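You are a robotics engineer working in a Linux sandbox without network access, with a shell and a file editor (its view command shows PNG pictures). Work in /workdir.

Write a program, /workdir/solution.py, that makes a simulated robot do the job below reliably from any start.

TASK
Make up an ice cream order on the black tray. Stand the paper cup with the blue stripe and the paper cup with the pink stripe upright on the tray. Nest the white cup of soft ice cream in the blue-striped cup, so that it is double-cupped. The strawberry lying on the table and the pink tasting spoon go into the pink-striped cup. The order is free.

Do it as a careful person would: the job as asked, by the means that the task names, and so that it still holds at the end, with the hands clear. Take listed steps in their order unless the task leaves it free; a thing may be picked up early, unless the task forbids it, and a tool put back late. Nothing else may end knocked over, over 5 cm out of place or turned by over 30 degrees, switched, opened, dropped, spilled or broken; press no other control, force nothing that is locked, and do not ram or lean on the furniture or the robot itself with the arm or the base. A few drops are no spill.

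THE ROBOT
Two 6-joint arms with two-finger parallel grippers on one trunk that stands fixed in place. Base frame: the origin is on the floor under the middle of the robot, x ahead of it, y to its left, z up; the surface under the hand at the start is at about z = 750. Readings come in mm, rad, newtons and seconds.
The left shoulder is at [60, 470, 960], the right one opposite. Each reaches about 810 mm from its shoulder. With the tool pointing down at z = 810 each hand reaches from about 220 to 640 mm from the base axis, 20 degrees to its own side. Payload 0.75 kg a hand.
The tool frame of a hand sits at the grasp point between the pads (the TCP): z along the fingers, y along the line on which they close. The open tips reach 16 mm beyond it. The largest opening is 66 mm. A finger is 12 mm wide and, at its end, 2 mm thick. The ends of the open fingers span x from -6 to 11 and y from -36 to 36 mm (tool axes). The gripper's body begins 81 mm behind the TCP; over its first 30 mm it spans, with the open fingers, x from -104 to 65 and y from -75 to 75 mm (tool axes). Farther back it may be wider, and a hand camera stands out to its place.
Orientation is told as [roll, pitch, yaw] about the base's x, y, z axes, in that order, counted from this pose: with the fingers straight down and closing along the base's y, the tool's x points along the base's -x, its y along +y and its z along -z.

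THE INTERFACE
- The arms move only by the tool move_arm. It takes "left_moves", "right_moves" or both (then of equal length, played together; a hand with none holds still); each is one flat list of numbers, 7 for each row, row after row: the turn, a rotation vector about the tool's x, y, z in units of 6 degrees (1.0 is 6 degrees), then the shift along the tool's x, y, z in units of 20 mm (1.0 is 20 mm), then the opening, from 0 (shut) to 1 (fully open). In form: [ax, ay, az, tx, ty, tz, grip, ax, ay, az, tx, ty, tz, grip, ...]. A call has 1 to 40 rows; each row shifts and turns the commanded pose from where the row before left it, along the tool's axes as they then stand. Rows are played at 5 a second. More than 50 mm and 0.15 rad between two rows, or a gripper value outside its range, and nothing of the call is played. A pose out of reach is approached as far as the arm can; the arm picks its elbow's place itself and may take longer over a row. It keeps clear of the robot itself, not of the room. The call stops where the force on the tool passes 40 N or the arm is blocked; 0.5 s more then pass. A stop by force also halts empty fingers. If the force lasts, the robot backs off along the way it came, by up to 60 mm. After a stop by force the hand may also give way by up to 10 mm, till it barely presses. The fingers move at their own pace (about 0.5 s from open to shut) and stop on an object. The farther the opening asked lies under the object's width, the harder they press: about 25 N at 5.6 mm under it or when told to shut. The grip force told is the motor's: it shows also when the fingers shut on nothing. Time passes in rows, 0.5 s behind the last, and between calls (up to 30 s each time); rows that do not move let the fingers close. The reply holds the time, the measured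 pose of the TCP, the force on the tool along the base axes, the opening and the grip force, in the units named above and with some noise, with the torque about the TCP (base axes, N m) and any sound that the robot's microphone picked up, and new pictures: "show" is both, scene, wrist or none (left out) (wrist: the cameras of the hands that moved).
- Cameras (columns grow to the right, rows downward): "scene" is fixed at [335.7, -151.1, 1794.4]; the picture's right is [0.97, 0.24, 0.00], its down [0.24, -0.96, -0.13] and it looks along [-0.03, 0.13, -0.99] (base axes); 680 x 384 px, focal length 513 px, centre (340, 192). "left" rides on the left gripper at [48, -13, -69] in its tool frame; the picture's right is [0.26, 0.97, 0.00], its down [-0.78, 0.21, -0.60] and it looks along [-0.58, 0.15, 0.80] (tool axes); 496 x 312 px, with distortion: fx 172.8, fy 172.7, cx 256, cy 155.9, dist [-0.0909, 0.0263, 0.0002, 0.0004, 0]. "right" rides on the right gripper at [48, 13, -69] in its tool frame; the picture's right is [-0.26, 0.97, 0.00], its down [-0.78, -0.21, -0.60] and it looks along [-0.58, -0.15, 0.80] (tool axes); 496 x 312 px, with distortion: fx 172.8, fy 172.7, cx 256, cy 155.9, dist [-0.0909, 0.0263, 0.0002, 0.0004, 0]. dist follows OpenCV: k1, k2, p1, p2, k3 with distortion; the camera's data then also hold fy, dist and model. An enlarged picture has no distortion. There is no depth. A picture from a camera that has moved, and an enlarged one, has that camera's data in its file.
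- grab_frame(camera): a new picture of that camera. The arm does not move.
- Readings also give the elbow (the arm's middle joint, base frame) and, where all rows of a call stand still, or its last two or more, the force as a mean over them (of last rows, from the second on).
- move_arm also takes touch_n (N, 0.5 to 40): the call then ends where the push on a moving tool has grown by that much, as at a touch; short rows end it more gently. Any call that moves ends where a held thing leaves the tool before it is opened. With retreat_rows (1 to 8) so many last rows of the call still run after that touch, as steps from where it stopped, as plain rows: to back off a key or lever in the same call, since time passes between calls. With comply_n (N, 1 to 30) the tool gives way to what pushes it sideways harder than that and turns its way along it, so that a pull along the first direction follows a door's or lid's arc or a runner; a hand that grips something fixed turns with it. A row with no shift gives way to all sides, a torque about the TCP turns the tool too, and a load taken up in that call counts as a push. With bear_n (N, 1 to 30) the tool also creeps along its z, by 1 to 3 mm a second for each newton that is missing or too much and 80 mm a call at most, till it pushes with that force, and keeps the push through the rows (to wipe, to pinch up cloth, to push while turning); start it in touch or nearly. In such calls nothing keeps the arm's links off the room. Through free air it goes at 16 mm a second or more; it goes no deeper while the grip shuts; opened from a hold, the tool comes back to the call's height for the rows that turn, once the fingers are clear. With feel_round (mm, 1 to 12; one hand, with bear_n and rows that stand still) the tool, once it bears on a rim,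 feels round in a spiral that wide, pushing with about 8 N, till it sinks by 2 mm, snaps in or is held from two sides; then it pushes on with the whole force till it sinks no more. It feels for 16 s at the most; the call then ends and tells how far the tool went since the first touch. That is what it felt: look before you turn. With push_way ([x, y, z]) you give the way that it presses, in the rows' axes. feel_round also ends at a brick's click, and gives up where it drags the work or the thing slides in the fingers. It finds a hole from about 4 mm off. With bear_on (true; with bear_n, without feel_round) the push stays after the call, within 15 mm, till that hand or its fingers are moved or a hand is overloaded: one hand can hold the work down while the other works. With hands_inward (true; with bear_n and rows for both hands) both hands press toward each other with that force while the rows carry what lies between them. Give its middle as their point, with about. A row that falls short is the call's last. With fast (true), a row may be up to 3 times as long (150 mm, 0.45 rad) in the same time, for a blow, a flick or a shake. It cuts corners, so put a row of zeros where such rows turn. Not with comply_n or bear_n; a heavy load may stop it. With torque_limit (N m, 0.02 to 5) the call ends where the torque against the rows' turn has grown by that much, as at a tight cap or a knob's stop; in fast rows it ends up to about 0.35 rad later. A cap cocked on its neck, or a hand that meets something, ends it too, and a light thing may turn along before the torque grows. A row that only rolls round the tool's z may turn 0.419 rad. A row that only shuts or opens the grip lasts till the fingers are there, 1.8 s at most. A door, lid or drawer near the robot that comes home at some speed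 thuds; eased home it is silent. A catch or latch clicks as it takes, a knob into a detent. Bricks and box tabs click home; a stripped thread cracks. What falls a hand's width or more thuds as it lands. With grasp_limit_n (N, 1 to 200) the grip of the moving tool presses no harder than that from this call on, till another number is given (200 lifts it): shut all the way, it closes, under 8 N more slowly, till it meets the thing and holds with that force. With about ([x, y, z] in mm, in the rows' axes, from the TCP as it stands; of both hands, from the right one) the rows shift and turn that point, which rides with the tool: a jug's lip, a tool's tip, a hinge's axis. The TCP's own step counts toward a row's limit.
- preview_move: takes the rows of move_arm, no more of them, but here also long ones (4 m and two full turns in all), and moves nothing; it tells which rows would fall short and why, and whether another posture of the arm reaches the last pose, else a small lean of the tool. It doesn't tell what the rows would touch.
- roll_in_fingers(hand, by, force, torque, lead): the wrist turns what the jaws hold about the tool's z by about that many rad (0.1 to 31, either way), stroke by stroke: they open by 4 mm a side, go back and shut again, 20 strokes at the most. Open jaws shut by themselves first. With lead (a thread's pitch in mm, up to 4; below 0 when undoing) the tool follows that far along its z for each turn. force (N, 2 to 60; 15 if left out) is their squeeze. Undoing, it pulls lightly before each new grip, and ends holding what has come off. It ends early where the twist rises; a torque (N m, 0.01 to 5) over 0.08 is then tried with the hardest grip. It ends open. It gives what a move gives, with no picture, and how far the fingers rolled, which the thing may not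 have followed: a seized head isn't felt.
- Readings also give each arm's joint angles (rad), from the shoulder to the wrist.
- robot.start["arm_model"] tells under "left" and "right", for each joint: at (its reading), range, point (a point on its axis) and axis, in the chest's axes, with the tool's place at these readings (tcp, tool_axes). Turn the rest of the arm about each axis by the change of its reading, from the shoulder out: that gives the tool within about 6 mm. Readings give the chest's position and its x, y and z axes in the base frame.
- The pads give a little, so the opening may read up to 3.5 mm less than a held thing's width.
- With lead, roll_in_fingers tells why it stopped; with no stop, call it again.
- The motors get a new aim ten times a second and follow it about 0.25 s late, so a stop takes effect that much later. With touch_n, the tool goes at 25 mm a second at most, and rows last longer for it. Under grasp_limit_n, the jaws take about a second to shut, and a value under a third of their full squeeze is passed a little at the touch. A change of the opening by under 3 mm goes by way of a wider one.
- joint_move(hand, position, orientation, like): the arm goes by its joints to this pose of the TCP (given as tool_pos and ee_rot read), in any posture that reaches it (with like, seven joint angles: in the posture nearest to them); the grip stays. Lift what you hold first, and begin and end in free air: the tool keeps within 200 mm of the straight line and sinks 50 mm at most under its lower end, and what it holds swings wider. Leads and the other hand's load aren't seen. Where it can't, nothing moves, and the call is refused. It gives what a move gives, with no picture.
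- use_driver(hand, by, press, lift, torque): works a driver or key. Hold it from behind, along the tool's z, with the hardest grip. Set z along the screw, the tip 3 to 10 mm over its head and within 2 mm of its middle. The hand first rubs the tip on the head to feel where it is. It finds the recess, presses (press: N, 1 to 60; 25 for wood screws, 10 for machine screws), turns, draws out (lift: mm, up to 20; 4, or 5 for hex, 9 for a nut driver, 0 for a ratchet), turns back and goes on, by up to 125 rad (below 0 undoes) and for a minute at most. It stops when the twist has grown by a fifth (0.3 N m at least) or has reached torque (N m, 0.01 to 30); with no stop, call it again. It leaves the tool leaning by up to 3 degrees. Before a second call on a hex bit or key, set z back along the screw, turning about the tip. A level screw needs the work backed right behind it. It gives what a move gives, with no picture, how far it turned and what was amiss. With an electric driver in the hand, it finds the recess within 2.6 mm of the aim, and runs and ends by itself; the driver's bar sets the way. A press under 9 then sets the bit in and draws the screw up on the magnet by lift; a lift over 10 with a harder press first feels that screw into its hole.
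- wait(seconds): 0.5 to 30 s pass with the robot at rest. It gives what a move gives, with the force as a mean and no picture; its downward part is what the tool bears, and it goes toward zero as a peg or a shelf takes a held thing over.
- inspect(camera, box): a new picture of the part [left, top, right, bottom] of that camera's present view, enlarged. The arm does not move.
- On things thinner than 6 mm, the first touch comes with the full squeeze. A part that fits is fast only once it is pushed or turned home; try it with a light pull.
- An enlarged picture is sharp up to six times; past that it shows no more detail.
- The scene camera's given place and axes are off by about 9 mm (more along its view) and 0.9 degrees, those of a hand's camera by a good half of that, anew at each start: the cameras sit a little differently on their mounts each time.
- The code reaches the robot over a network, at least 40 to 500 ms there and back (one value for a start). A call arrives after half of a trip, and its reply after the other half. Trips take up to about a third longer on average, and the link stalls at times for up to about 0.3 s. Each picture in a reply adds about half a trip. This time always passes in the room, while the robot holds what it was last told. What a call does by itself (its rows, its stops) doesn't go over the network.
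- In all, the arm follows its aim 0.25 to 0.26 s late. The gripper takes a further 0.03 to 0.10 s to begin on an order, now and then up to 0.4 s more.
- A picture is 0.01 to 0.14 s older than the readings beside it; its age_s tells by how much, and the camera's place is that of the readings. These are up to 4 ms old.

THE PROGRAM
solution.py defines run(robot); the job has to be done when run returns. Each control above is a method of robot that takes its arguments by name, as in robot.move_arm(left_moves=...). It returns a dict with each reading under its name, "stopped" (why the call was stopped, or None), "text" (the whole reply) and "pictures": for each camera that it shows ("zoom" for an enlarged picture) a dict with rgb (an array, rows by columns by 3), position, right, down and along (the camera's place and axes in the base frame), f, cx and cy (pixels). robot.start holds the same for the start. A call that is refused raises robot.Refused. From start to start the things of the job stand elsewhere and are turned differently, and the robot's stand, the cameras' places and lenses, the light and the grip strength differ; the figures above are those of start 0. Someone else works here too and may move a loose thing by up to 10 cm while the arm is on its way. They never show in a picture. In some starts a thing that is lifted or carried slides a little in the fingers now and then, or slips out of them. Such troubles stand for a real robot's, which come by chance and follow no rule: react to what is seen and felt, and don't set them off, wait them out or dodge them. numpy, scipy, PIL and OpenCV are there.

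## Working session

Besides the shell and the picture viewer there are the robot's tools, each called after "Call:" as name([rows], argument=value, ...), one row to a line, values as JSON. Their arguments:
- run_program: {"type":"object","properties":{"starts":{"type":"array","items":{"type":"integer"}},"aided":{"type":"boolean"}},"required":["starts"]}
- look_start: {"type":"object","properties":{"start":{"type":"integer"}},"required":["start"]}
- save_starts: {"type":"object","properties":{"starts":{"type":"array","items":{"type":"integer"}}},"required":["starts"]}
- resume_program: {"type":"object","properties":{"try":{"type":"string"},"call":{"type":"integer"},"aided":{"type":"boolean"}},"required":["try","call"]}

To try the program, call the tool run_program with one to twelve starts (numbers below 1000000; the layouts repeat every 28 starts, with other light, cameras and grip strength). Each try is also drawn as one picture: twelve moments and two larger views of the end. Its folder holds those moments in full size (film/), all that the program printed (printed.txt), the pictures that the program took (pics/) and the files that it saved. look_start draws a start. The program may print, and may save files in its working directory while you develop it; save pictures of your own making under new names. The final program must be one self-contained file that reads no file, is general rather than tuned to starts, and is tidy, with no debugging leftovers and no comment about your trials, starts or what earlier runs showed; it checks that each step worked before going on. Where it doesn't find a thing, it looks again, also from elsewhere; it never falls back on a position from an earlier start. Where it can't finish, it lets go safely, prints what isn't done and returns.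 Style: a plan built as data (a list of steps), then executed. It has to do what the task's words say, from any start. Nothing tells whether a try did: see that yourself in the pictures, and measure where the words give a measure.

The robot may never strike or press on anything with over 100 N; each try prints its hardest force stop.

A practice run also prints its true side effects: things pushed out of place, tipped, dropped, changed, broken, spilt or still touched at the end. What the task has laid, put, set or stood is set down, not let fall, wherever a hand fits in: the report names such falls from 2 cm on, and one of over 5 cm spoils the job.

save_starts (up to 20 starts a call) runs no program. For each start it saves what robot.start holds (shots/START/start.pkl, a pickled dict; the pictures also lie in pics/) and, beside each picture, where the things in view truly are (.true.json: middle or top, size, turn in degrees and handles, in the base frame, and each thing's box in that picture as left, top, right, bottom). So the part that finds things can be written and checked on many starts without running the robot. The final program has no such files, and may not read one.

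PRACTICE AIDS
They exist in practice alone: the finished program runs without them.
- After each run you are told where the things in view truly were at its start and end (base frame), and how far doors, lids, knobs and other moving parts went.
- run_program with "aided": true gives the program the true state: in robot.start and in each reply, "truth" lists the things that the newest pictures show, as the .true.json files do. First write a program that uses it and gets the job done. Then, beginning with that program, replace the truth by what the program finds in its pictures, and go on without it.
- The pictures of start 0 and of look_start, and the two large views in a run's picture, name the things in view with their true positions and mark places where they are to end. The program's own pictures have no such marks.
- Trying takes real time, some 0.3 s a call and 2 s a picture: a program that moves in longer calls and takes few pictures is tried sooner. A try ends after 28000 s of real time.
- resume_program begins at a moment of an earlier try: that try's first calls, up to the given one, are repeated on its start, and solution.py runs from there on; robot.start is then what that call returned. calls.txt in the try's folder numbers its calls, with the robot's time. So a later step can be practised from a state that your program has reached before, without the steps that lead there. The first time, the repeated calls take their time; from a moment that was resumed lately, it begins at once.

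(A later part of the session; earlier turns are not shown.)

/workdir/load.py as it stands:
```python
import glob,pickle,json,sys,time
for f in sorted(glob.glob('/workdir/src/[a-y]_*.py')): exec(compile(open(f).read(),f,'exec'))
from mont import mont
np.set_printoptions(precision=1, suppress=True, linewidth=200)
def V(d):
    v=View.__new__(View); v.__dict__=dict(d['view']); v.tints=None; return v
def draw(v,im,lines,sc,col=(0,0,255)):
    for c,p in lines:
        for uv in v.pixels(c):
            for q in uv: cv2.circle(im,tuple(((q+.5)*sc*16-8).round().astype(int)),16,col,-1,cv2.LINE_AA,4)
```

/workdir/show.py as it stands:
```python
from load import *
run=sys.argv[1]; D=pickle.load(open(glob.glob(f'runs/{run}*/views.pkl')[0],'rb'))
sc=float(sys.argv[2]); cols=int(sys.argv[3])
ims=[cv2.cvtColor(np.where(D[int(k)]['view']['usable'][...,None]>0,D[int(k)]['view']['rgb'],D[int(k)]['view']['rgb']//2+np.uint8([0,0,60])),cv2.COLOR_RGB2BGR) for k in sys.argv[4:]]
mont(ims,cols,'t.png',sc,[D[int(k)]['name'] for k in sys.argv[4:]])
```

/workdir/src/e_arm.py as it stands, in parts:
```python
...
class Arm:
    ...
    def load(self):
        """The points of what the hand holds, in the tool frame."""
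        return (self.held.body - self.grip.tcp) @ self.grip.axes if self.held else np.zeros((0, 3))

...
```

```bash
cd /workdir && cat src/h_plan* src/i_work*
```

```text
JOINTS_LOW = np.array([-2.2, -1.7, 0.55, -2.95, 0.2, -2.95])
JOINTS_HIGH = np.array([2.2, 1.17, 2.8, 2.95, 2.1, 2.95])
FLAT_THINGS = Block(0, 0, 0, 2000, 2000, 0, CLUTTER)


def fixtures(arm):
    """The plate that the arms stand on, and their feet."""
    x, y, _ = arm.shift
    return [Block(x - 100, y, 0, 276, 620, 0, 837)] + [Block(*(shoulder[:2] + [x, y]), 0, 0, 0, radius, top)
                                                       for shoulder in SHOULDER.values() for radius, top in ((105, 880), (70, 1040))]


def clearance(points, blocks):
    """The least distance, up to 60 mm, from each set of points (..., M, 3) to the blocks."""
    least = np.full(points.shape[:-2], 60.0)
    low, high = points.reshape(-1, 3).min(0) - 60, points.reshape(-1, 3).max(0) + 60
    for block in blocks:
        size = np.hypot(block.half_x, block.half_y) + block.radius
        if block.top > low[2] and (block[:2] > low[:2] - size).all() and (block[:2] < high[:2] + size).all():
            flat = np.abs((points[..., :2] - block[:2]) @ about_z(block.yaw)[:2, :2]) - (block.half_x, block.half_y)
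            beside = np.hypot(*np.moveaxis(np.maximum(flat, 0), -1, 0)) + np.minimum(flat.max(-1), 0) - block.radius
            above = points[..., 2] - block.top
            distance = np.where(np.minimum(beside, above) > 0, np.hypot(beside, above), np.maximum(beside, above))
            least = np.minimum(least, distance.min(-1))
    return least


def carried(points, tcp, axes):
    """Points of the tool frame at each of the poses."""
    return tcp[..., None, :] + points @ np.swapaxes(axes, -1, -2)


def posture_cost(q):
    """Grows toward the joints' ends and toward full stretch; infinite beyond them."""
    margin = np.minimum(q - JOINTS_LOW, JOINTS_HIGH - q)
    cost = (np.maximum(1 - margin[..., 3:] / 0.3, 0) ** 2).sum(-1) + (np.maximum(stretch(q) - 515, 0) / 30) ** 2
    return np.where((margin > 0).all(-1) & (stretch(q) < 589), cost + 0.1 * np.abs(q[..., 3]), np.inf)


def pose_costs(world, arm, poses, width, moving=None, near=None, load=np.zeros((0, 3)), slack=0.0):
    """What speaks against each pose and its ways in and out: the posture, and how close the hand comes to
    things. Fingers and load may come close to the things in `near`, and then to the table as well. Poses
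    that are worse than the best by more than `slack` may be left infinite."""
    stops = poses.tcp + np.array([0 * poses.tcp, poses.way_in, poses.way_out])
    costs = poses.cost + posture_cost(arm.joints(stops, poses.axes)).max(0)
    fingers = finger_points(width).reshape(-1, 3)
    everything = world.blocks([moving]) + fixtures(arm) + [FLAT_THINGS]
    others = everything if near is None else world.blocks([moving, *near]) + fixtures(arm)
    result = np.full(len(costs), np.inf)
    order = np.argsort(costs)[:np.isfinite(costs).sum()]
    for part in (order[k:k + 16] for k in range(0, len(order), 16)):
        if costs[part[0]] > result.min() + slack:
            break
        at, axes = stops[:, part], poses.axes[part]
        room = np.minimum(clearance(carried(HAND_BODY, at, axes), everything), clearance(carried(fingers, at, axes), others)).min(0)
        if len(load):
            room = np.minimum(room, clearance(carried(load, at[:2], axes), others).min(0))
        result[part] = np.where(room > 5, costs[part] + (np.maximum(26 - room, 0) / 10) ** 2, np.inf)
    return result


def from_here(arm, poses, weight):
    """The poses, each dearer by how far the joints have to turn to get there."""
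    turning = np.abs(arm.joints(poses.tcp, poses.axes) - arm.q).max(-1)
    return poses._replace(cost=poses.cost + weight * np.nan_to_num(turning))


def way_through(arm, corners, goal):
    """Poses along five corners, one a row. The tool turns between the second and the fourth as its joints
    would, except that a cup stays upright, and it is drawn in where the arm would be too stretched."""
    spin = 1.3 * max(angle_between(arm.pose[1], forward(arm.side, goal)[1]), np.abs(goal - arm.q)[3:].max())
    corners = np.column_stack([corners, [0, 0, 0.5, 1, 1]])
    rows = []
    for a, b in zip(corners, corners[1:]):
        count = max(np.linalg.norm(b[:3] - a[:3]) / (15 if arm.held else 24), (b[3] - a[3]) * spin / 0.12)
        rows += list(np.linspace(a, b, int(count) + 2)[int(a[3] == 0.5 or count < 0.5):])
    tcp, share = np.split(np.array(rows), [3], axis=1)
    axes = forward(arm.side, arm.q + share * (goal - arm.q))[1]
    if isinstance(arm.held, Cup):
        axes = turn(turning_onto(axes @ arm.grip.axes[2], UP)) @ axes
    wrist = tcp - arm.shift - HAND * axes[..., 2] - SHOULDER[arm.side]
    allowed = np.sqrt(np.maximum(max(545, stretch(arm.q), stretch(goal)) ** 2 - wrist[:, 2:] ** 2, 0))
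    tcp[:, :2] -= wrist[:, :2] * np.maximum(1 - allowed / np.linalg.norm(wrist[:, :2], axis=1, keepdims=True), 0)
    return tcp, axes


def route(world, arm, tcp, axes):
    """Joint angles, one a row, of a way to a pose that keeps clear of everything: low with something in
    the hand, so that it can't fall far, and over everything with an empty hand."""
    here, goal = arm.pose[0], arm.joints(tcp, axes)
    points = np.vstack([HAND_BODY, *finger_points(arm.opening), arm.load()])
    blocks = world.blocks([arm.held]) + fixtures(arm) + [FLAT_THINGS]
    distance, (low, high) = np.linalg.norm((tcp - here)[:2]), sorted((here[2], tcp[2]))
    aside = np.cross(UP, tcp - here) / max(distance, 1)
    liked = low if arm.held else (low + high) / 2 if distance < 130 else max((low + high) / 2, TABLE + 160)
    options = [(height, swerve) for height in {low, liked, *(high + np.array([0, 15, 35, 60, 90, 125, 165]))}
               for swerve in (0, -40, 40, -90, 90, -150, 150)] * bool(np.isfinite(goal).all())
    best = -12, None
    for height, swerve in sorted(options, key=lambda option: abs(option[0] - liked) * (4 if arm.held else 2) + abs(option[1])):
        rise = height if height >= high else low
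        corners = [here, [*here[:2], max(here[2], rise)], np.append((here + tcp)[:2] / 2, height) + swerve * aside,
                   [*tcp[:2], max(tcp[2], rise)], tcp]
        if not arm.held and height < high and distance >= 130:
            corners[1][2], corners[3][2] = max(here[2], height), max(tcp[2], height)
        way = way_through(arm, np.array(corners), goal)
        q = arm.joints(*way)
        if (q > JOINTS_LOW - 0.08).all() and (q < JOINTS_HIGH + 0.04).all() and np.abs(np.diff(q, axis=0)).max() < 0.3:
            room = clearance(carried(points, *way), blocks)
            needed = [room[k] - 3 + 0.12 * np.linalg.norm(way[0] - way[0][k], axis=1) for k in (0, -1)]
            spare = (room - np.minimum(np.min(needed, 0), 19)).min()
            if spare >= 0:
                return q
            best = max(best, (spare, q), key=lambda option: option[0])
    if best[1] is None:
        raise Trouble(f"the {arm.side} arm finds no free way to {np.round(tcp)}")
    return best[1]


def share_shown(arm, marks, tcp, axes):
    """The share of the marks that the hand camera shows from each pose."""
    local = ((marks - tcp[:, None]) @ axes - arm.mount[0]) @ arm.mount[1]
    free = cv2.erode(arm.open_view(), np.ones((9, 9), np.uint8), borderValue=0)
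    shown = cv2.remap(free, arm.camera.pixels_of_local(local).astype(np.float32), None, cv2.INTER_NEAREST)
    return (shown * (local[..., 2] > 0.3 * np.linalg.norm(local, axis=-1))).mean(1)


def vantage(world, arm, thing, tcp, axes, slant, least_distance):
    """A pose near the given one from which the hand camera sees the whole of a thing, or None."""
    marks = thing.marks()[::2]
    slants, azimuths, distances = (a.ravel() for a in np.meshgrid(
        np.radians(np.arange(slant[0], slant[1] + 1, 8)), AROUND, least_distance + np.array([0, 35, 75, 125, 190])))
    cameras = marks.mean(0) + distances[:, None] * circle(np.sin(slants), np.cos(slants), azimuths)
    sight_lines = marks[::3, None] + np.linspace(0.1, 0.8, 8)[:, None] * (cameras[:, None, None] - marks[::3, None])
    blocks = world.blocks([thing, thing.holder, arm.held, world["tray"]]) + fixtures(arm)
    costs = distances / 150 + (np.maximum(slants - 1, 0) / 0.3) ** 2
    costs += 5 * (clearance(sight_lines, blocks) < 0).mean(1)
    options = []
    for share in [0] if isinstance(arm.held, Cup) else [0, 0.5, 1]:
        for yaw in (0, -0.5, 0.5, -1.2, 1.2):
            there = about_z(yaw) @ turn(share * turning_onto(axes[:, 2], -UP)) @ axes
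            places = cameras - there @ arm.mount[0]
            hidden = 1 - share_shown(arm, marks, places, there)
            cost = costs + 15 * hidden + np.linalg.norm(places - tcp, axis=1) / 70 + 1.5 * angle_between(there, axes)
            options += [Pose(places[k], there, np.zeros(3), np.zeros(3), cost[k]) for k in np.nonzero(hidden < 0.25)[0]]
    if options:
        costs = pose_costs(world, arm, stacked(options), arm.opening, arm.held, load=arm.load())
        return options[costs.argmin()] if costs.min() < np.inf else None


# A step of the plan: that arm moves the thing to a spot in the target's frame.
Step = namedtuple("Step", "side thing target spot")
Choice = namedtuple("Choice", "cost pose grip placing", defaults=(None, None, None))


def best_placing(world, arm, step, grip, weight=0.0):
    thing, target = world[step.thing], world[step.target]
    poses = from_here(arm, thing.placings(grip, target, step.spot), weight)
    load = (thing.body - grip.tcp) @ grip.axes
    costs = pose_costs(world, arm, poses, thing.open_width, thing, [target, target.holder], load)
    return Choice(costs.min(), chosen(poses, costs.argmin()))


def best_pick(world, arm, step, weight=0.0):
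    """The cheapest way to pick a thing up from which the step can be finished."""
    thing = world[step.thing]
    numbers, poses = thing.picks()
    costs = pose_costs(world, arm, from_here(arm, poses, weight), thing.open_width, near=[thing, thing.holder], slack=5)
    best, tried = Choice(np.inf), set()
    for k in np.argsort(costs):
        if costs[k] >= best.cost or len(tried) == 20:
            break
        if numbers[k] not in tried:
            tried.add(numbers[k])
            grip = chosen(thing.grips, numbers[k])
            placing = best_placing(world, arm, step, grip)
            if costs[k] + placing.cost < best.cost:
                best = Choice(costs[k] + placing.cost, chosen(poses, k), grip, placing.pose)
    return best


JOBS = {"spoon": "pink cup", "strawberry": "pink cup", "pink cup": "tray", "blue cup": "tray", "white cup": "blue cup"}
ASIDE = "pink cup aside"
ORDERS = [order for pink in (["spoon", "strawberry", "pink cup"], ["spoon", "pink cup", "strawberry"],
                             ["pink cup", "spoon", "strawberry"], [ASIDE, "spoon", "strawberry", "pink cup"])
          for order in (pink + ["blue cup", "white cup"], ["blue cup", "white cup"] + pink)]
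TRAY_SPOTS = [np.array([along, across, 0.0]) for along in (-65, 65) for across in (0, -20, 20)]
UNDONE = 1000.0


def jobs_left(world):
    return [name for name, target in JOBS.items() if world[name].place is None or world[name].holder is not world[target]]


def free_spots(world, thing, middle):
    """Spots on the table with room for a thing, the best first."""
    spots = level_grid((300, -330), (541, 331), 0.0, 30.0).reshape(-1, 3)
    room = clearance(spots[:, None] + TABLE * UP + circle(RIM_RADIUS, 0.0, AROUND), world.blocks([thing]))
    costs = np.linalg.norm(spots[:, :2] - middle[:2], axis=1) - 5 * room
    return [spots[k] for k in np.argsort(costs) if room[k] > 15]


def cheapest(world, arms, steps):
    """The cheapest of some steps: its cost, a list with it, and the world after it."""
    choices = [(best_pick(world, arms[step.side], step), step) for step in steps]
    choice, step = min(choices, key=lambda pair: pair[0].cost, default=(Choice(np.inf), None))
    if choice.cost == np.inf:
        return UNDONE, [], world
    world = copy.deepcopy(world)
    world.note_move(world[step.thing], world[step.target], choice.grip, choice.pose, choice.placing)
    return choice.cost, [step], world


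def plan_job(world, arms, job, spots):
    """Cost, steps and outcome of one job. What no arm can do alone, one puts between the arms for the other."""
    name = "pink cup" if job == ASIDE else job
    if world[name].place is None or world[JOBS[name]].place is None:
        return UNDONE, [], world
    direct = [Step(side, name, JOBS[name], spots.get(name, NESTING * UP)) for side in arms]
    cost, steps, outcome = cheapest(world, arms, direct * (job != ASIDE))
    if steps:
        return cost, steps, outcome
    between = free_spots(world, world[name], np.array([370, 0]))[:1]
    cost, steps, outcome = cheapest(world, arms, [Step(side, name, "table", spot) for spot in between for side in arms])
    more, further, outcome = cheapest(outcome, arms, direct) if steps and job != ASIDE else (0, [], outcome)
    return (cost + more + 5, steps + further, outcome) if cost + more < UNDONE else (UNDONE, [], world)


def tray_arrangements(world, arms):
    """Pairs of spots on the tray for the two cups, those that the arms reach most easily first."""
    def cost(thing, spot):
        if world["tray"].place is None or thing.place is None:
            return 0
        poses = thing.placings(chosen(thing.grips, -2), world["tray"], spot)
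        return abs(spot[1]) / 60 + min(UNDONE, *(posture_cost(arm.joints(poses.tcp, poses.axes)).min() + max(
            SIGN[side] * thing.place[1] / 50, 0) for side, arm in arms.items()))

    pairs = [{"pink cup": pink, "blue cup": blue} for pink in TRAY_SPOTS for blue in TRAY_SPOTS if pink[0] != blue[0]]
    return sorted(pairs, key=lambda spots: sum(cost(world[name], spots.get(name, spots["blue cup"]))
                                               for name in ("pink cup", "blue cup", "white cup")))


def build_plan(world, arms, jobs):
    """The list of steps that does as many of the jobs as can be done, in the easiest order."""
    plans = []
    for spots in tray_arrangements(world, arms)[:9]:
        known = {(): (0.0, [], world)}
        for rank, order in enumerate(ORDERS):
            order = tuple(job for job in order if job in jobs or job == ASIDE and "pink cup" in jobs)
            for k, job in enumerate(order):
                if order[:k + 1] not in known:
                    cost, steps, state = known[order[:k]]
                    more, further, state = plan_job(state, arms, job, spots)
                    known[order[:k + 1]] = cost + more, steps + further, state
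            plans.append((known[order][0] + 0.3 * rank, known[order][1]))
            if plans[-1][0] < 1.5 * len(jobs):
                return plans[-1][1]
        if min(cost for cost, _ in plans) < 4 * len(jobs):
            break
    return min(plans, key=lambda plan: plan[0])[1]
# Poses for the left hand, mirrored for the right: x, y, z and the heading in which its camera looks.
PARKED = (300, 500, 1050, -0.3)
OVERLOOKS = [(270, 300, 960, -0.65), (470, 260, 970, -0.5), (300, 130, 970, 0.3), (330, 400, 970, 0.2)]
MOVED = 8.0


def mirrored(side, station):
    x, y, z, heading = station
    return np.array([x, -SIGN[side] * y, z]), tool_axes(-SIGN[side] * heading, 0)


class Worker:
    """Looks over the table and carries out steps, one arm at a time, with the other one parked."""

    def __init__(self, robot):
        self.robot, self.world, self.stripe_offset = robot, World(), None
        self.arms = {side: Arm(robot, side) for side in SIGN}
        self.busy = self.way_back = None

    def travel(self, arm, tcp, axes):
        arm.follow(route(self.world, arm, tcp, axes))

    def take_turn(self, arm):
        """Parks every arm but this one."""
        for other in self.arms.values():
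            if other.command is None:
                other.jump(*mirrored(other.side, PARKED))
            elif other is self.busy and other is not arm:
                self.travel(other, *mirrored(other.side, PARKED))
        self.busy = arm

    def scene(self):
        """A picture from the scene camera, with its true pose and without the parts that an arm hides."""
        view = View(self.robot.grab_frame(camera="scene")["pictures"]["scene"])
        for arm in self.arms.values():
            for body in arm.bodies():
                view.usable[view.covered_by(body)] = 0
        offset = level_by_stripes(view, np.array([500.0, 0]), np.array([350, 600]), 0.015, 10)
        if self.stripe_offset is None:
            self.stripe_offset = offset
        elif offset is not None:
            view.place[0] += stripe_slip(self.stripe_offset - offset)
        return view

    def enlarged(self, view, point):
        """The scene camera's view of a point and its surroundings, five times as large."""
        size = np.array(view.rgb.shape[1::-1])
        corner = np.clip(view.pixels(point) - size / 10, 0, size * 0.8)
        zoom = View(self.robot.inspect(camera="scene", box=np.append(corner, corner + size / 5).astype(int).tolist())["pictures"]["zoom"])
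        zoom.place, zoom.axes = view.place, view.axes
        return zoom

    def look_at(self, arm, thing, tcp, axes, slant=None):
        """Finds a thing anew with the hand camera, from near a pose and else from farther off."""
        for distance in (130, 230, 320):
            pose = vantage(self.world, arm, thing, tcp, axes, slant or thing.slant, distance)
            if pose:
                self.travel(arm, pose.tcp, pose.axes)
                if thing.sight(arm.look(self.stripe_offset), self.world, thing.place, 115):
                    return True
        return False

    def align(self, arm, view):
        """Brings the arm's y, which the stripes don't tell, into line with that of the cups already found."""
        for kind in ("empty", "full"):
            misses = [cup.place[1] - foot[1] for cup in self.world.cups() if cup.kind == kind and view.grain(cup.place) < 4.5
                      for foot, _ in cup.sightings(view, cup.place, 22, cup.place[2])[:1] if abs(cup.place[0] - foot[0]) < 8]
            if misses:
                arm.shift[1] += np.median(misses)
                view.place[1] += np.median(misses)
                return

    def survey(self):
        """Finds all things afresh: with the scene camera, then with the hand cameras from more and more places."""
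        self.take_turn(None)
        self.world = world = World()
        view = self.scene()
        world.take_in(view)
        berry = world["strawberry"]
        if berry.place is not None and not isinstance(berry.holder, Cup):
            berry.sight(self.enlarged(view, berry.place), world, berry.place, 30)
        for number, station in enumerate(OVERLOOKS):
            for arm in self.arms.values():
                if world.missing() or not arm.sightings:
                    self.take_turn(arm)
                    self.travel(arm, *mirrored(arm.side, station))
                    view = arm.look(self.stripe_offset)
                    self.align(arm, view)
                    if number:
                        world.take_in(view)
                    self.look_closer(arm, view, 650 if number else 480)

    def look_closer(self, arm, view, farthest):
        """Tells the cups on this arm's side apart by their stripes, and looks into the pink one."""
        world = self.world
        cups = [cup for cup in [*world.other_cups, world["white cup"]]
                if cup.place is not None and 0 <= -SIGN[arm.side] * cup.place[1] < farthest]
        for cup in sorted(cups, key=lambda cup: (isinstance(cup, IceCream), abs(cup.place[1]))):
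            if world["blue cup"].place is None or world["pink cup"].place is None and cup.kind == "empty":
                if not (view.grain(cup.place) < 2.5 and cup.sight(view, world, cup.place, 20) and cup.colour):
                    self.look_at(arm, cup, *arm.pose, slant=(40, 56))
                world.name_cups()
        pink, unseen = world["pink cup"], [thing for thing in world.missing() if isinstance(thing, Loose)]
        if unseen and pink.place is not None and SIGN[arm.side] * pink.place[1] < 60:
            if self.look_at(arm, pink, *arm.pose, slant=(0, 24)):
                view = arm.look(self.stripe_offset)
                for thing in unseen:
                    thing.sight(view, world, pink.place, 300)

    def in_place(self, arm, thing):
        """Takes a last look at a thing, from where the hand is about to go in."""
        if isinstance(thing, Tray):
            place = thing.place
            return thing.sight(self.scene(), self.world, place, 0) and np.linalg.norm(thing.place - place) < MOVED
        return thing is self.world["table"] or thing.shows_in_place(arm.look(self.stripe_offset))

    def close_in(self, arm, thing, choose):
        """Goes in to the pose at a thing that `choose` finds best. It looks on the way, and goes back to look
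        again if the last look doesn't show the thing in its place."""
        def choice():
            result = choose()
            if result.cost == np.inf:
                raise Trouble(f"the {arm.side} hand can't get at the {thing.name}")
            return result, result.pose

        for attempt in range(4):
            (best, pose), before, unmoved = choice(), thing.place, False
            if isinstance(thing, (Cup, Loose)):
                if not self.look_at(arm, thing, pose.tcp + pose.way_in, pose.axes):
                    raise Trouble(f"the {thing.name} is no longer where it was")
                (best, pose), unmoved = choice(), attempt and np.linalg.norm(thing.place - before) < MOVED
            self.travel(arm, pose.tcp + pose.way_in, pose.axes)
            arm.settle(pose.tcp + pose.way_in, pose.axes, 3, 2)
            if self.in_place(arm, thing) or unmoved:
                self.way_back = pose.tcp + pose.way_in, pose.axes
                arm.line(pose.tcp, pose.axes, 9)
                arm.settle(pose.tcp, pose.axes, 1.5, 3)
                return best
        raise Trouble(f"the {thing.name} can't be seen in its place")

    def go_out(self, arm, pose):
        self.way_back = pose.tcp + pose.way_out, pose.axes
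        arm.line(*self.way_back, 10)
        arm.settle(*self.way_back, 6, 2)
        self.way_back = None

    def holds(self, arm):
        return arm.held.held_width[0] < arm.opening < arm.held.held_width[1] and arm.squeeze > 1.5

    def carry_out(self, step):
        world, arm = self.world, self.arms[step.side]
        thing, target = world[step.thing], world[step.target]
        self.take_turn(arm)
        arm.fingers(thing.open_width)
        pick = self.close_in(arm, thing, lambda: best_pick(world, arm, step, 0.7))
        arm.fingers(thing.shut_width, 6, grasp_limit_n=thing.force)
        arm.held, arm.grip = thing, pick.grip
        if not self.holds(arm):
            raise Trouble(f"the {arm.side} hand missed the {thing.name}")
        self.go_out(arm, pick.pose)
        placing = self.put_down(arm, step)
        world.note_move(thing, target, pick.grip, pick.pose, placing)
        if not (self.look_at(arm, thing, *arm.pose) and thing.holder is target):
            raise Trouble(f"the {thing.name} didn't end up where it should")

    def put_down(self, arm, step):
        thing, target = arm.held, self.world[step.target]

        def choose():
            if not self.holds(arm):
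                raise Trouble(f"the {thing.name} slipped from the {arm.side} hand")
            return best_placing(self.world, arm, step, arm.grip, 0.7)

        pose = self.close_in(arm, target, choose).pose
        arm.fingers(thing.width_to_let_go(arm.opening, target), 5)
        arm.held = None
        self.go_out(arm, pose)
        return pose

    def let_go(self):
        """After trouble: backs out, sets down what the hand still holds, and rises clear."""
        arm = self.busy
        if arm is None:
            return
        if arm.held and not self.holds(arm):
            arm.held = None
        if not arm.held:
            arm.fingers(min(arm.width, arm.opening) + 18)
        if self.way_back:
            way_back, self.way_back = self.way_back, None
            arm.line(*way_back, 10)
        if arm.held:
            spots = free_spots(self.world, arm.held, arm.pose[0])
            steps = (Step(arm.side, arm.held.name, "table", spot) for spot in spots)
            self.put_down(arm, next(step for step in steps if best_placing(self.world, arm, step, arm.grip).cost < 8))
        tcp, axes = arm.pose
        arm.line(np.append(tcp[:2], max(tcp[2], TABLE + 150)), axes, 15)


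def run(robot):
    worker, failures = Worker(robot), Counter()
    for _ in range(12):
        step = None
        try:
            worker.survey()
            plan = build_plan(worker.world, worker.arms, [job for job in jobs_left(worker.world) if failures[job] < 4])
            if not plan:
                break
            for step in plan:
                worker.carry_out(step)
        except Trouble as trouble:
            print(f"Trying again: {trouble}.")
            failures[step and step.thing] += 1
            worker.let_go()
    worker.take_turn(None)
    for job in jobs_left(worker.world):
        print(f"Not done: the {job} is not in its place ({JOBS[job]}).")
```

```bash
cd /workdir && ls runs runs/013_start119; cat runs/013_start119/printed.txt
```

```text
runs:
003_start0
004_start0
004_start1
005_start5
006_start5
007_start5
008_start5
009_start5
010_start5
011_start1
011_start15
012_start5
013_start112
013_start113
013_start119
013_start121

runs/013_start119:
calls.txt
film
film.png
log.pkl
pics
printed.txt
solution.py
views.pkl
SURVEY (call 0)
  [0 c3] scene, offset 12.005141205764371
      tray: found 0.66 [611.4 -96.  754. ] in None  err [-14.6   4. ] yaw err 179
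      white cup: found [0.51, 0.16] [ 391.1 -111.2  750. ] in table  err [7.1 4.8]
      spoon: found [0.24] [358.5   5.4 753. ] in table  err [7.5 3.4] yaw err 0
      strawberry: found [0.32] [670.6 160.2 765. ] in table  err [ 7.6 10.2] yaw err -3
      strawberry: found [0.38] [670.3 159.5 765. ] in table  moved 0.7 err [7.3 9.5] yaw err -3
  [2 c6] left look at tcp [275.8 303.2 962.3] corr [ 7.5  3.4 -0.5]
  [3 c8] left look at tcp [344.6 299.7 923.1] corr [0.  0.3 0.7]
      cup: found [0.6] [502.9 201.9 750. ] in table pink moved 2.0 err [7.9 2.9]
  [4 c11] right look at tcp [ 278.8 -309.5  960.5] corr [ 9.7 -9.  -0.9]
      cup: NOT FOUND [] true [273.0, -148.0, 786.0] tilt 0 z [750.0, 821.0]
  [5 c13] right look at tcp [ 209.  -237.2  909.4] corr [-1.2  0.7 -3. ]
      cup: found [0.68] [ 282.4 -141.5  750. ] in table blue moved 3.2 err [9.4 6.5]
   missing [] left ['spoon', 'strawberry', 'pink cup', 'blue cup', 'white cup'] others [array([560.2, 542.8]), array([671.1, 543. ])] shift [array([ 5.4, -0. ,  0.4]), array([ 0. , 12.1, -0.9])]
STEP left pink cup -> table [450.  90.   0.] (call 13, t 39.9)
    c15 fingers 66: opening 65.8 squeeze 0.0 tcp [ 301.   499.2 1056.7] tilt 1 stretch 377
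  [6 c17] left look at tcp [516.9 271.8 800. ] corr [ 0.5 -0.7 -1.6]
      pink cup: found [0.67] [501.5 201.4 750. ] in table  moved 1.5 err [6.5 2.4]
  [7 c20] left look at tcp [520.1 251.8 802. ] corr [ 0.  -1.   0.1]
      in place pink cup: True (array([-0.3, -1. ,  1.2]), 0.59) [6.5 2.4]
    c23 fingers 52: opening 54.0 squeeze 2.9 tcp [504.  206.3 804.3] tilt 45 stretch 504
   !! call 24 move_arm stopped in row 4 (left hand): the held thing left the tool; the commanded pose is now the measured one
   !! call 24 heard: crack
Trying again: the left arm stopped short: stopped in row 4 (left hand): the held thing left the tool; the commanded pose is now the measured one.
      in place table: True None None
   !! call 28 move_arm stopped in row 4 (left hand): the held thing left the tool; the commanded pose is now the measured one
wall 194 calls 29
Traceback (most recent call last):
  File "solution.py", line 1505, in run
    worker.carry_out(step)
    ~~~~~~~~~~~~~~~~^^^^^^
  File "solution.py", line 1543, in <lambda>
    setattr(cls, name, lambda *a, **k: f(old, *a, **k))
                                       ~^^^^^^^^^^^^^^
  File "solution.py", line 1582, in _
    print(f"STEP {step.side} {step.thing} -> {step.target} {step.spot} (call {D['n']}, t {D['last'].get('clock')})"); return old(w, step)
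                                                                                                                             ~~~^^^^^^^^^
  File "solution.py", line 1455, in carry_out
    self.go_out(arm, pick.pose)
    ~~~~~~~~~~~^^^^^^^^^^^^^^^^
  File "solution.py", line 1543, in <lambda>
    setattr(cls, name, lambda *a, **k: f(old, *a, **k))
                                       ~^^^^^^^^^^^^^^
  File "solution.py", line 1596, in _
    old(w, arm, pose)
    ~~~^^^^^^^^^^^^^^
  File "solution.py", line 1438, in go_out
    arm.line(*self.way_back, 10)
    ~~~~~~~~^^^^^^^^^^^^^^^^^^^^
  File "solution.py", line 415, in line
    return self.follow(path, learn)
           ~~~~~~~~~~~^^^^^^^^^^^^^
  File "solution.py", line 398, in follow
    self.play(commands)
    ~~~~~~~~~^^^^^^^^^^
  File "solution.py", line 386, in play
    raise (ForceStop if "force" in why else Trouble)(f"the {self.side} arm stopped short: {why}")
<run_path>.Trouble: the left arm stopped short: stopped in row 4 (left hand): the held thing left the tool; the commanded pose is now the measured one

During handling of the above exception, another exception occurred:

Traceback (most recent call last):
  File "solution.py", line 1608, in run
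    try: _run(Logged(robot))
         ~~~~^^^^^^^^^^^^^^^
  File "solution.py", line 1509, in run
    worker.let_go()
    ~~~~~~~~~~~~~^^
  File "solution.py", line 1490, in let_go
    self.put_down(arm, next(step for step in steps if best_placing(self.world, arm, step, arm.grip).cost < 8))
    ~~~~~~~~~~~~~^^^^^^^^^^^^^^^^^^^^^^^^^^^^^^^^^^^^^^^^^^^^^^^^^^^^^^^^^^^^^^^^^^^^^^^^^^^^^^^^^^^^^^^^^^^^^
  File "solution.py", line 1469, in put_down
    pose = self.close_in(arm, target, choose).pose
           ~~~~~~~~~~~~~^^^^^^^^^^^^^^^^^^^^^
  File "solution.py", line 1431, in close_in
    arm.line(pose.tcp, pose.axes, 9)
    ~~~~~~~~^^^^^^^^^^^^^^^^^^^^^^^^
  File "solution.py", line 415, in line
    return self.follow(path, learn)
           ~~~~~~~~~~~^^^^^^^^^^^^^
  File "solution.py", line 398, in follow
    self.play(commands)
    ~~~~~~~~~^^^^^^^^^^
  File "solution.py", line 386, in play
    raise (ForceStop if "force" in why else Trouble)(f"the {self.side} arm stopped short: {why}")
<run_path>.Trouble: the left arm stopped short: stopped in row 4 (left hand): the held thing left the tool; the commanded pose is now the measured one
```

```bash
cd /workdir && cat > lg.py <<'E'
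import pickle,sys,glob,numpy as np
np.set_printoptions(precision=2,suppress=True,linewidth=200)
L=pickle.load(open(glob.glob(f'runs/{sys.argv[1]}*/log.pkl')[0],'rb'))
for k in range(int(sys.argv[2]),int(sys.argv[3])+1):
    n,a,r=L[k-1]
    side='left' if 'left_moves' in a or a.get('hand')=='left' else 'right'
    rows=np.reshape(a.get(side+'_moves',[]),(-1,7))
    print(k,n,side,len(rows),{x:y for x,y in a.items() if 'moves' not in x and x not in('position','orientation','like')}, 'sum shift',rows[:,3:6].sum(0)*20, 'grip',rows[-1:,6]*66)
    if side+'_tool_pos' in r: print('     t',r.get('clock'),'pos',r[side+'_tool_pos'],'rot',r[side+'_ee_rot'],'F',r[side+'_contact_force'],'T',r[side+'_ft_torque'],'op',r[side+'_opening'],'sq',r[side+'_gripper_force'],r.get('stopped'))
    if len(sys.argv)>4: print(r['text'])
E
python3 lg.py 013_start119 17 29; python3 lg.py 013_start119 23 24 1; python3 show.py 013_start119 2 2 6 7
```

```text
17 move_arm left 1 {'show': 'wrist'} sum shift [0. 0. 0.] grip [66.]
     t 72.1 pos [511.2, 268.6, 801.0] rot [-0.024, -0.407, -2.0] F [3.6, 0.4, 4.6] T [0.13, 0.37, -0.21] op 65.8 sq 0.1 None
18 move_arm left 9 {} sum shift [-8.78  8.04  5.75] grip [66.]
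     t 75.8 pos [515.7, 253.5, 802.5] rot [-0.047, -0.796, -1.836] F [2.9, -1.5, 3.6] T [0.28, -0.33, 0.21] op 65.8 sq 0.1 None
19 move_arm left 1 {} sum shift [-6.29  5.5  -1.48] grip [66.]
     t 76.9 pos [515.9, 250.4, 803.9] rot [-0.052, -0.805, -1.824] F [-19.8, 3.7, 3.8] T [0.23, -0.36, 0.16] op 65.8 sq 0.1 None
20 move_arm left 1 {'show': 'wrist'} sum shift [0. 0. 0.] grip [66.]
     t 78.0 pos [516.2, 250.2, 804.1] rot [-0.052, -0.805, -1.824] F [-18.3, 3.3, 3.7] T [0.27, -0.36, 0.14] op 65.8 sq 0.0 None
21 move_arm left 6 {} sum shift [-43.47  -1.04  22.69] grip [66.]
     t 80.7 pos [498.8, 208.2, 801.8] rot [-0.056, -0.798, -1.819] F [18.1, -3.6, -8.6] T [-0.01, 0.26, -0.35] op 65.8 sq 0.0 None
22 move_arm left 1 {} sum shift [-5.04  3.03 -2.15] grip [66.]
     t 81.8 pos [499.5, 205.5, 805.3] rot [-0.05, -0.801, -1.831] F [1.7, 1.2, -7.3] T [0.06, 0.0, -0.07] op 65.8 sq 0.0 None
23 move_arm left 6 {'grasp_limit_n': 6} sum shift [0. 0. 0.] grip [52.]
     t 84.3 pos [500.0, 204.7, 806.4] rot [-0.044, -0.803, -1.836] F [5.9, -1.7, -1.6] T [-0.1, 0.08, -0.01] op 54.0 sq 2.9 None
24 move_arm left 4 {} sum shift [-19.4   -4.25 -21.91] grip [52.]
     t 86.2 pos [499.2, 204.9, 836.3] rot [-0.039, -0.798, -1.848] F [-1.5, -0.7, 1.7] T [0.07, 0.29, -0.37] op 52.6 sq 2.3 stopped in row 4 (left hand): the held thing left the tool; the commanded pose is now the measured one
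25 joint_move left 0 {'hand': 'left'} sum shift [0. 0. 0.] grip []
     t 87.9 pos [499.6, 205.4, 835.8] rot [-0.036, -0.794, -1.848] F [1.7, -1.0, 0.0] T [-0.11, 0.0, 0.07] op 52.5 sq 2.9 None
26 move_arm left 1 {} sum shift [ 0.68 -0.48 -1.47] grip [52.]
     t 89.0 pos [500.1, 206.5, 836.7] rot [-0.045, -0.799, -1.836] F [1.7, -1.5, 0.3] T [0.16, -0.4, 0.25] op 52.7 sq 3.0 None
27 move_arm left 4 {} sum shift [16.68  5.56 -1.32] grip [52.]
     t 90.7 pos [507.9, 214.4, 835.7] rot [-0.049, -0.803, -1.831] F [-19.1, 3.9, 5.9] T [0.04, -0.28, 0.37] op 52.7 sq 3.0 None
28 move_arm left 4 {} sum shift [20.29  3.35 19.87] grip [52.]
     t 92.8 pos [510.8, 214.7, 806.6] rot [-0.04, -0.803, -1.835] F [4.2, -0.8, -1.2] T [0.11, -0.08, 0.03] op 51.8 sq 0.5 stopped in row 4 (left hand): the held thing left the tool; the commanded pose is now the measured one
29 joint_move left 0 {'hand': 'left'} sum shift [0. 0. 0.] grip []
     t 93.8 pos [510.8, 214.9, 806.5] rot [-0.038, -0.801, -1.838] F [1.3, 0.2, -1.8] T [-0.14, 0.07, -0.04] op 51.9 sq 0.7 None
23 move_arm left 6 {'grasp_limit_n': 6} sum shift [0. 0. 0.] grip [52.]
     t 84.3 pos [500.0, 204.7, 806.4] rot [-0.044, -0.803, -1.836] F [5.9, -1.7, -1.6] T [-0.1, 0.08, -0.01] op 54.0 sq 2.9 None
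clock: 84.3
left_tool_pos: [500.0, 204.7, 806.4]
left_ee_rot: [-0.044, -0.803, -1.836]
left_contact_force: [5.9, -1.7, -1.6]
left_mean force: [5.98, -1.07, -2.51]
left_ft_torque: [-0.1, 0.08, -0.01]
left_opening: 54.0
left_gripper_force: 2.9
left_joint angles: [0.26, 0.82, 0.0, 1.379, 0.883, 1.192, -2.047]
left_elbow: [307.4, 399.1, 1119.3]
right_tool_pos: [299.5, -500.6, 1056.1]
right_ee_rot: [0.066, -0.026, 0.234]
right_contact_force: [-2.9, 1.6, -0.5]
right_mean force: [-2.79, 1.07, -1.0]
right_ft_torque: [-0.1, -0.1, -0.07]
right_opening: 66.3
right_gripper_force: 0.0
right_joint angles: [-0.185, -0.387, 0.0, 1.974, 0.072, 1.559, -0.422]
right_elbow: [4.6, -459.6, 1259.8]
left joints allow a turn about the tool's z of: [0.873, -5.061]
chest position: [0.1, -0.0, 959.9]
chest axes: [[1.0, 0.0, 0.0], [0.0, 1.0, 0.0], [0.0, 0.0, 1.0]]
24 move_arm left 4 {} sum shift [-19.4   -4.25 -21.91] grip [52.]
     t 86.2 pos [499.2, 204.9, 836.3] rot [-0.039, -0.798, -1.848] F [-1.5, -0.7, 1.7] T [0.07, 0.29, -0.37] op 52.6 sq 2.3 stopped in row 4 (left hand): the held thing left the tool; the commanded pose is now the measured one
clock: 86.2
left_tool_pos: [499.2, 204.9, 836.3]
left_ee_rot: [-0.039, -0.798, -1.848]
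left_contact_force: [-1.5, -0.7, 1.7]
left_ft_torque: [0.07, 0.29, -0.37]
left_opening: 52.6
left_gripper_force: 2.3
left_joint angles: [0.262, 0.759, 0.0, 1.379, 0.859, 1.232, -2.002]
left_elbow: [304.8, 405.7, 1138.7]
right_tool_pos: [299.5, -500.8, 1056.1]
right_ee_rot: [0.066, -0.026, 0.234]
right_contact_force: [1.0, 1.8, 0.2]
right_ft_torque: [-0.08, 0.05, -0.06]
right_opening: 66.3
right_gripper_force: 0.1
right_joint angles: [-0.187, -0.387, 0.0, 1.974, 0.072, 1.559, -0.422]
right_elbow: [4.6, -459.6, 1259.8]
left joints allow a turn about the tool's z of: [1.047, -5.061]
chest position: [0.1, -0.0, 959.9]
chest axes: [[1.0, 0.0, 0.0], [0.0, 1.0, 0.0], [0.0, 0.0, 1.0]]
heard: crack
stopped in row 4 (left hand): the held thing left the tool; the commanded pose is now the measured one
```

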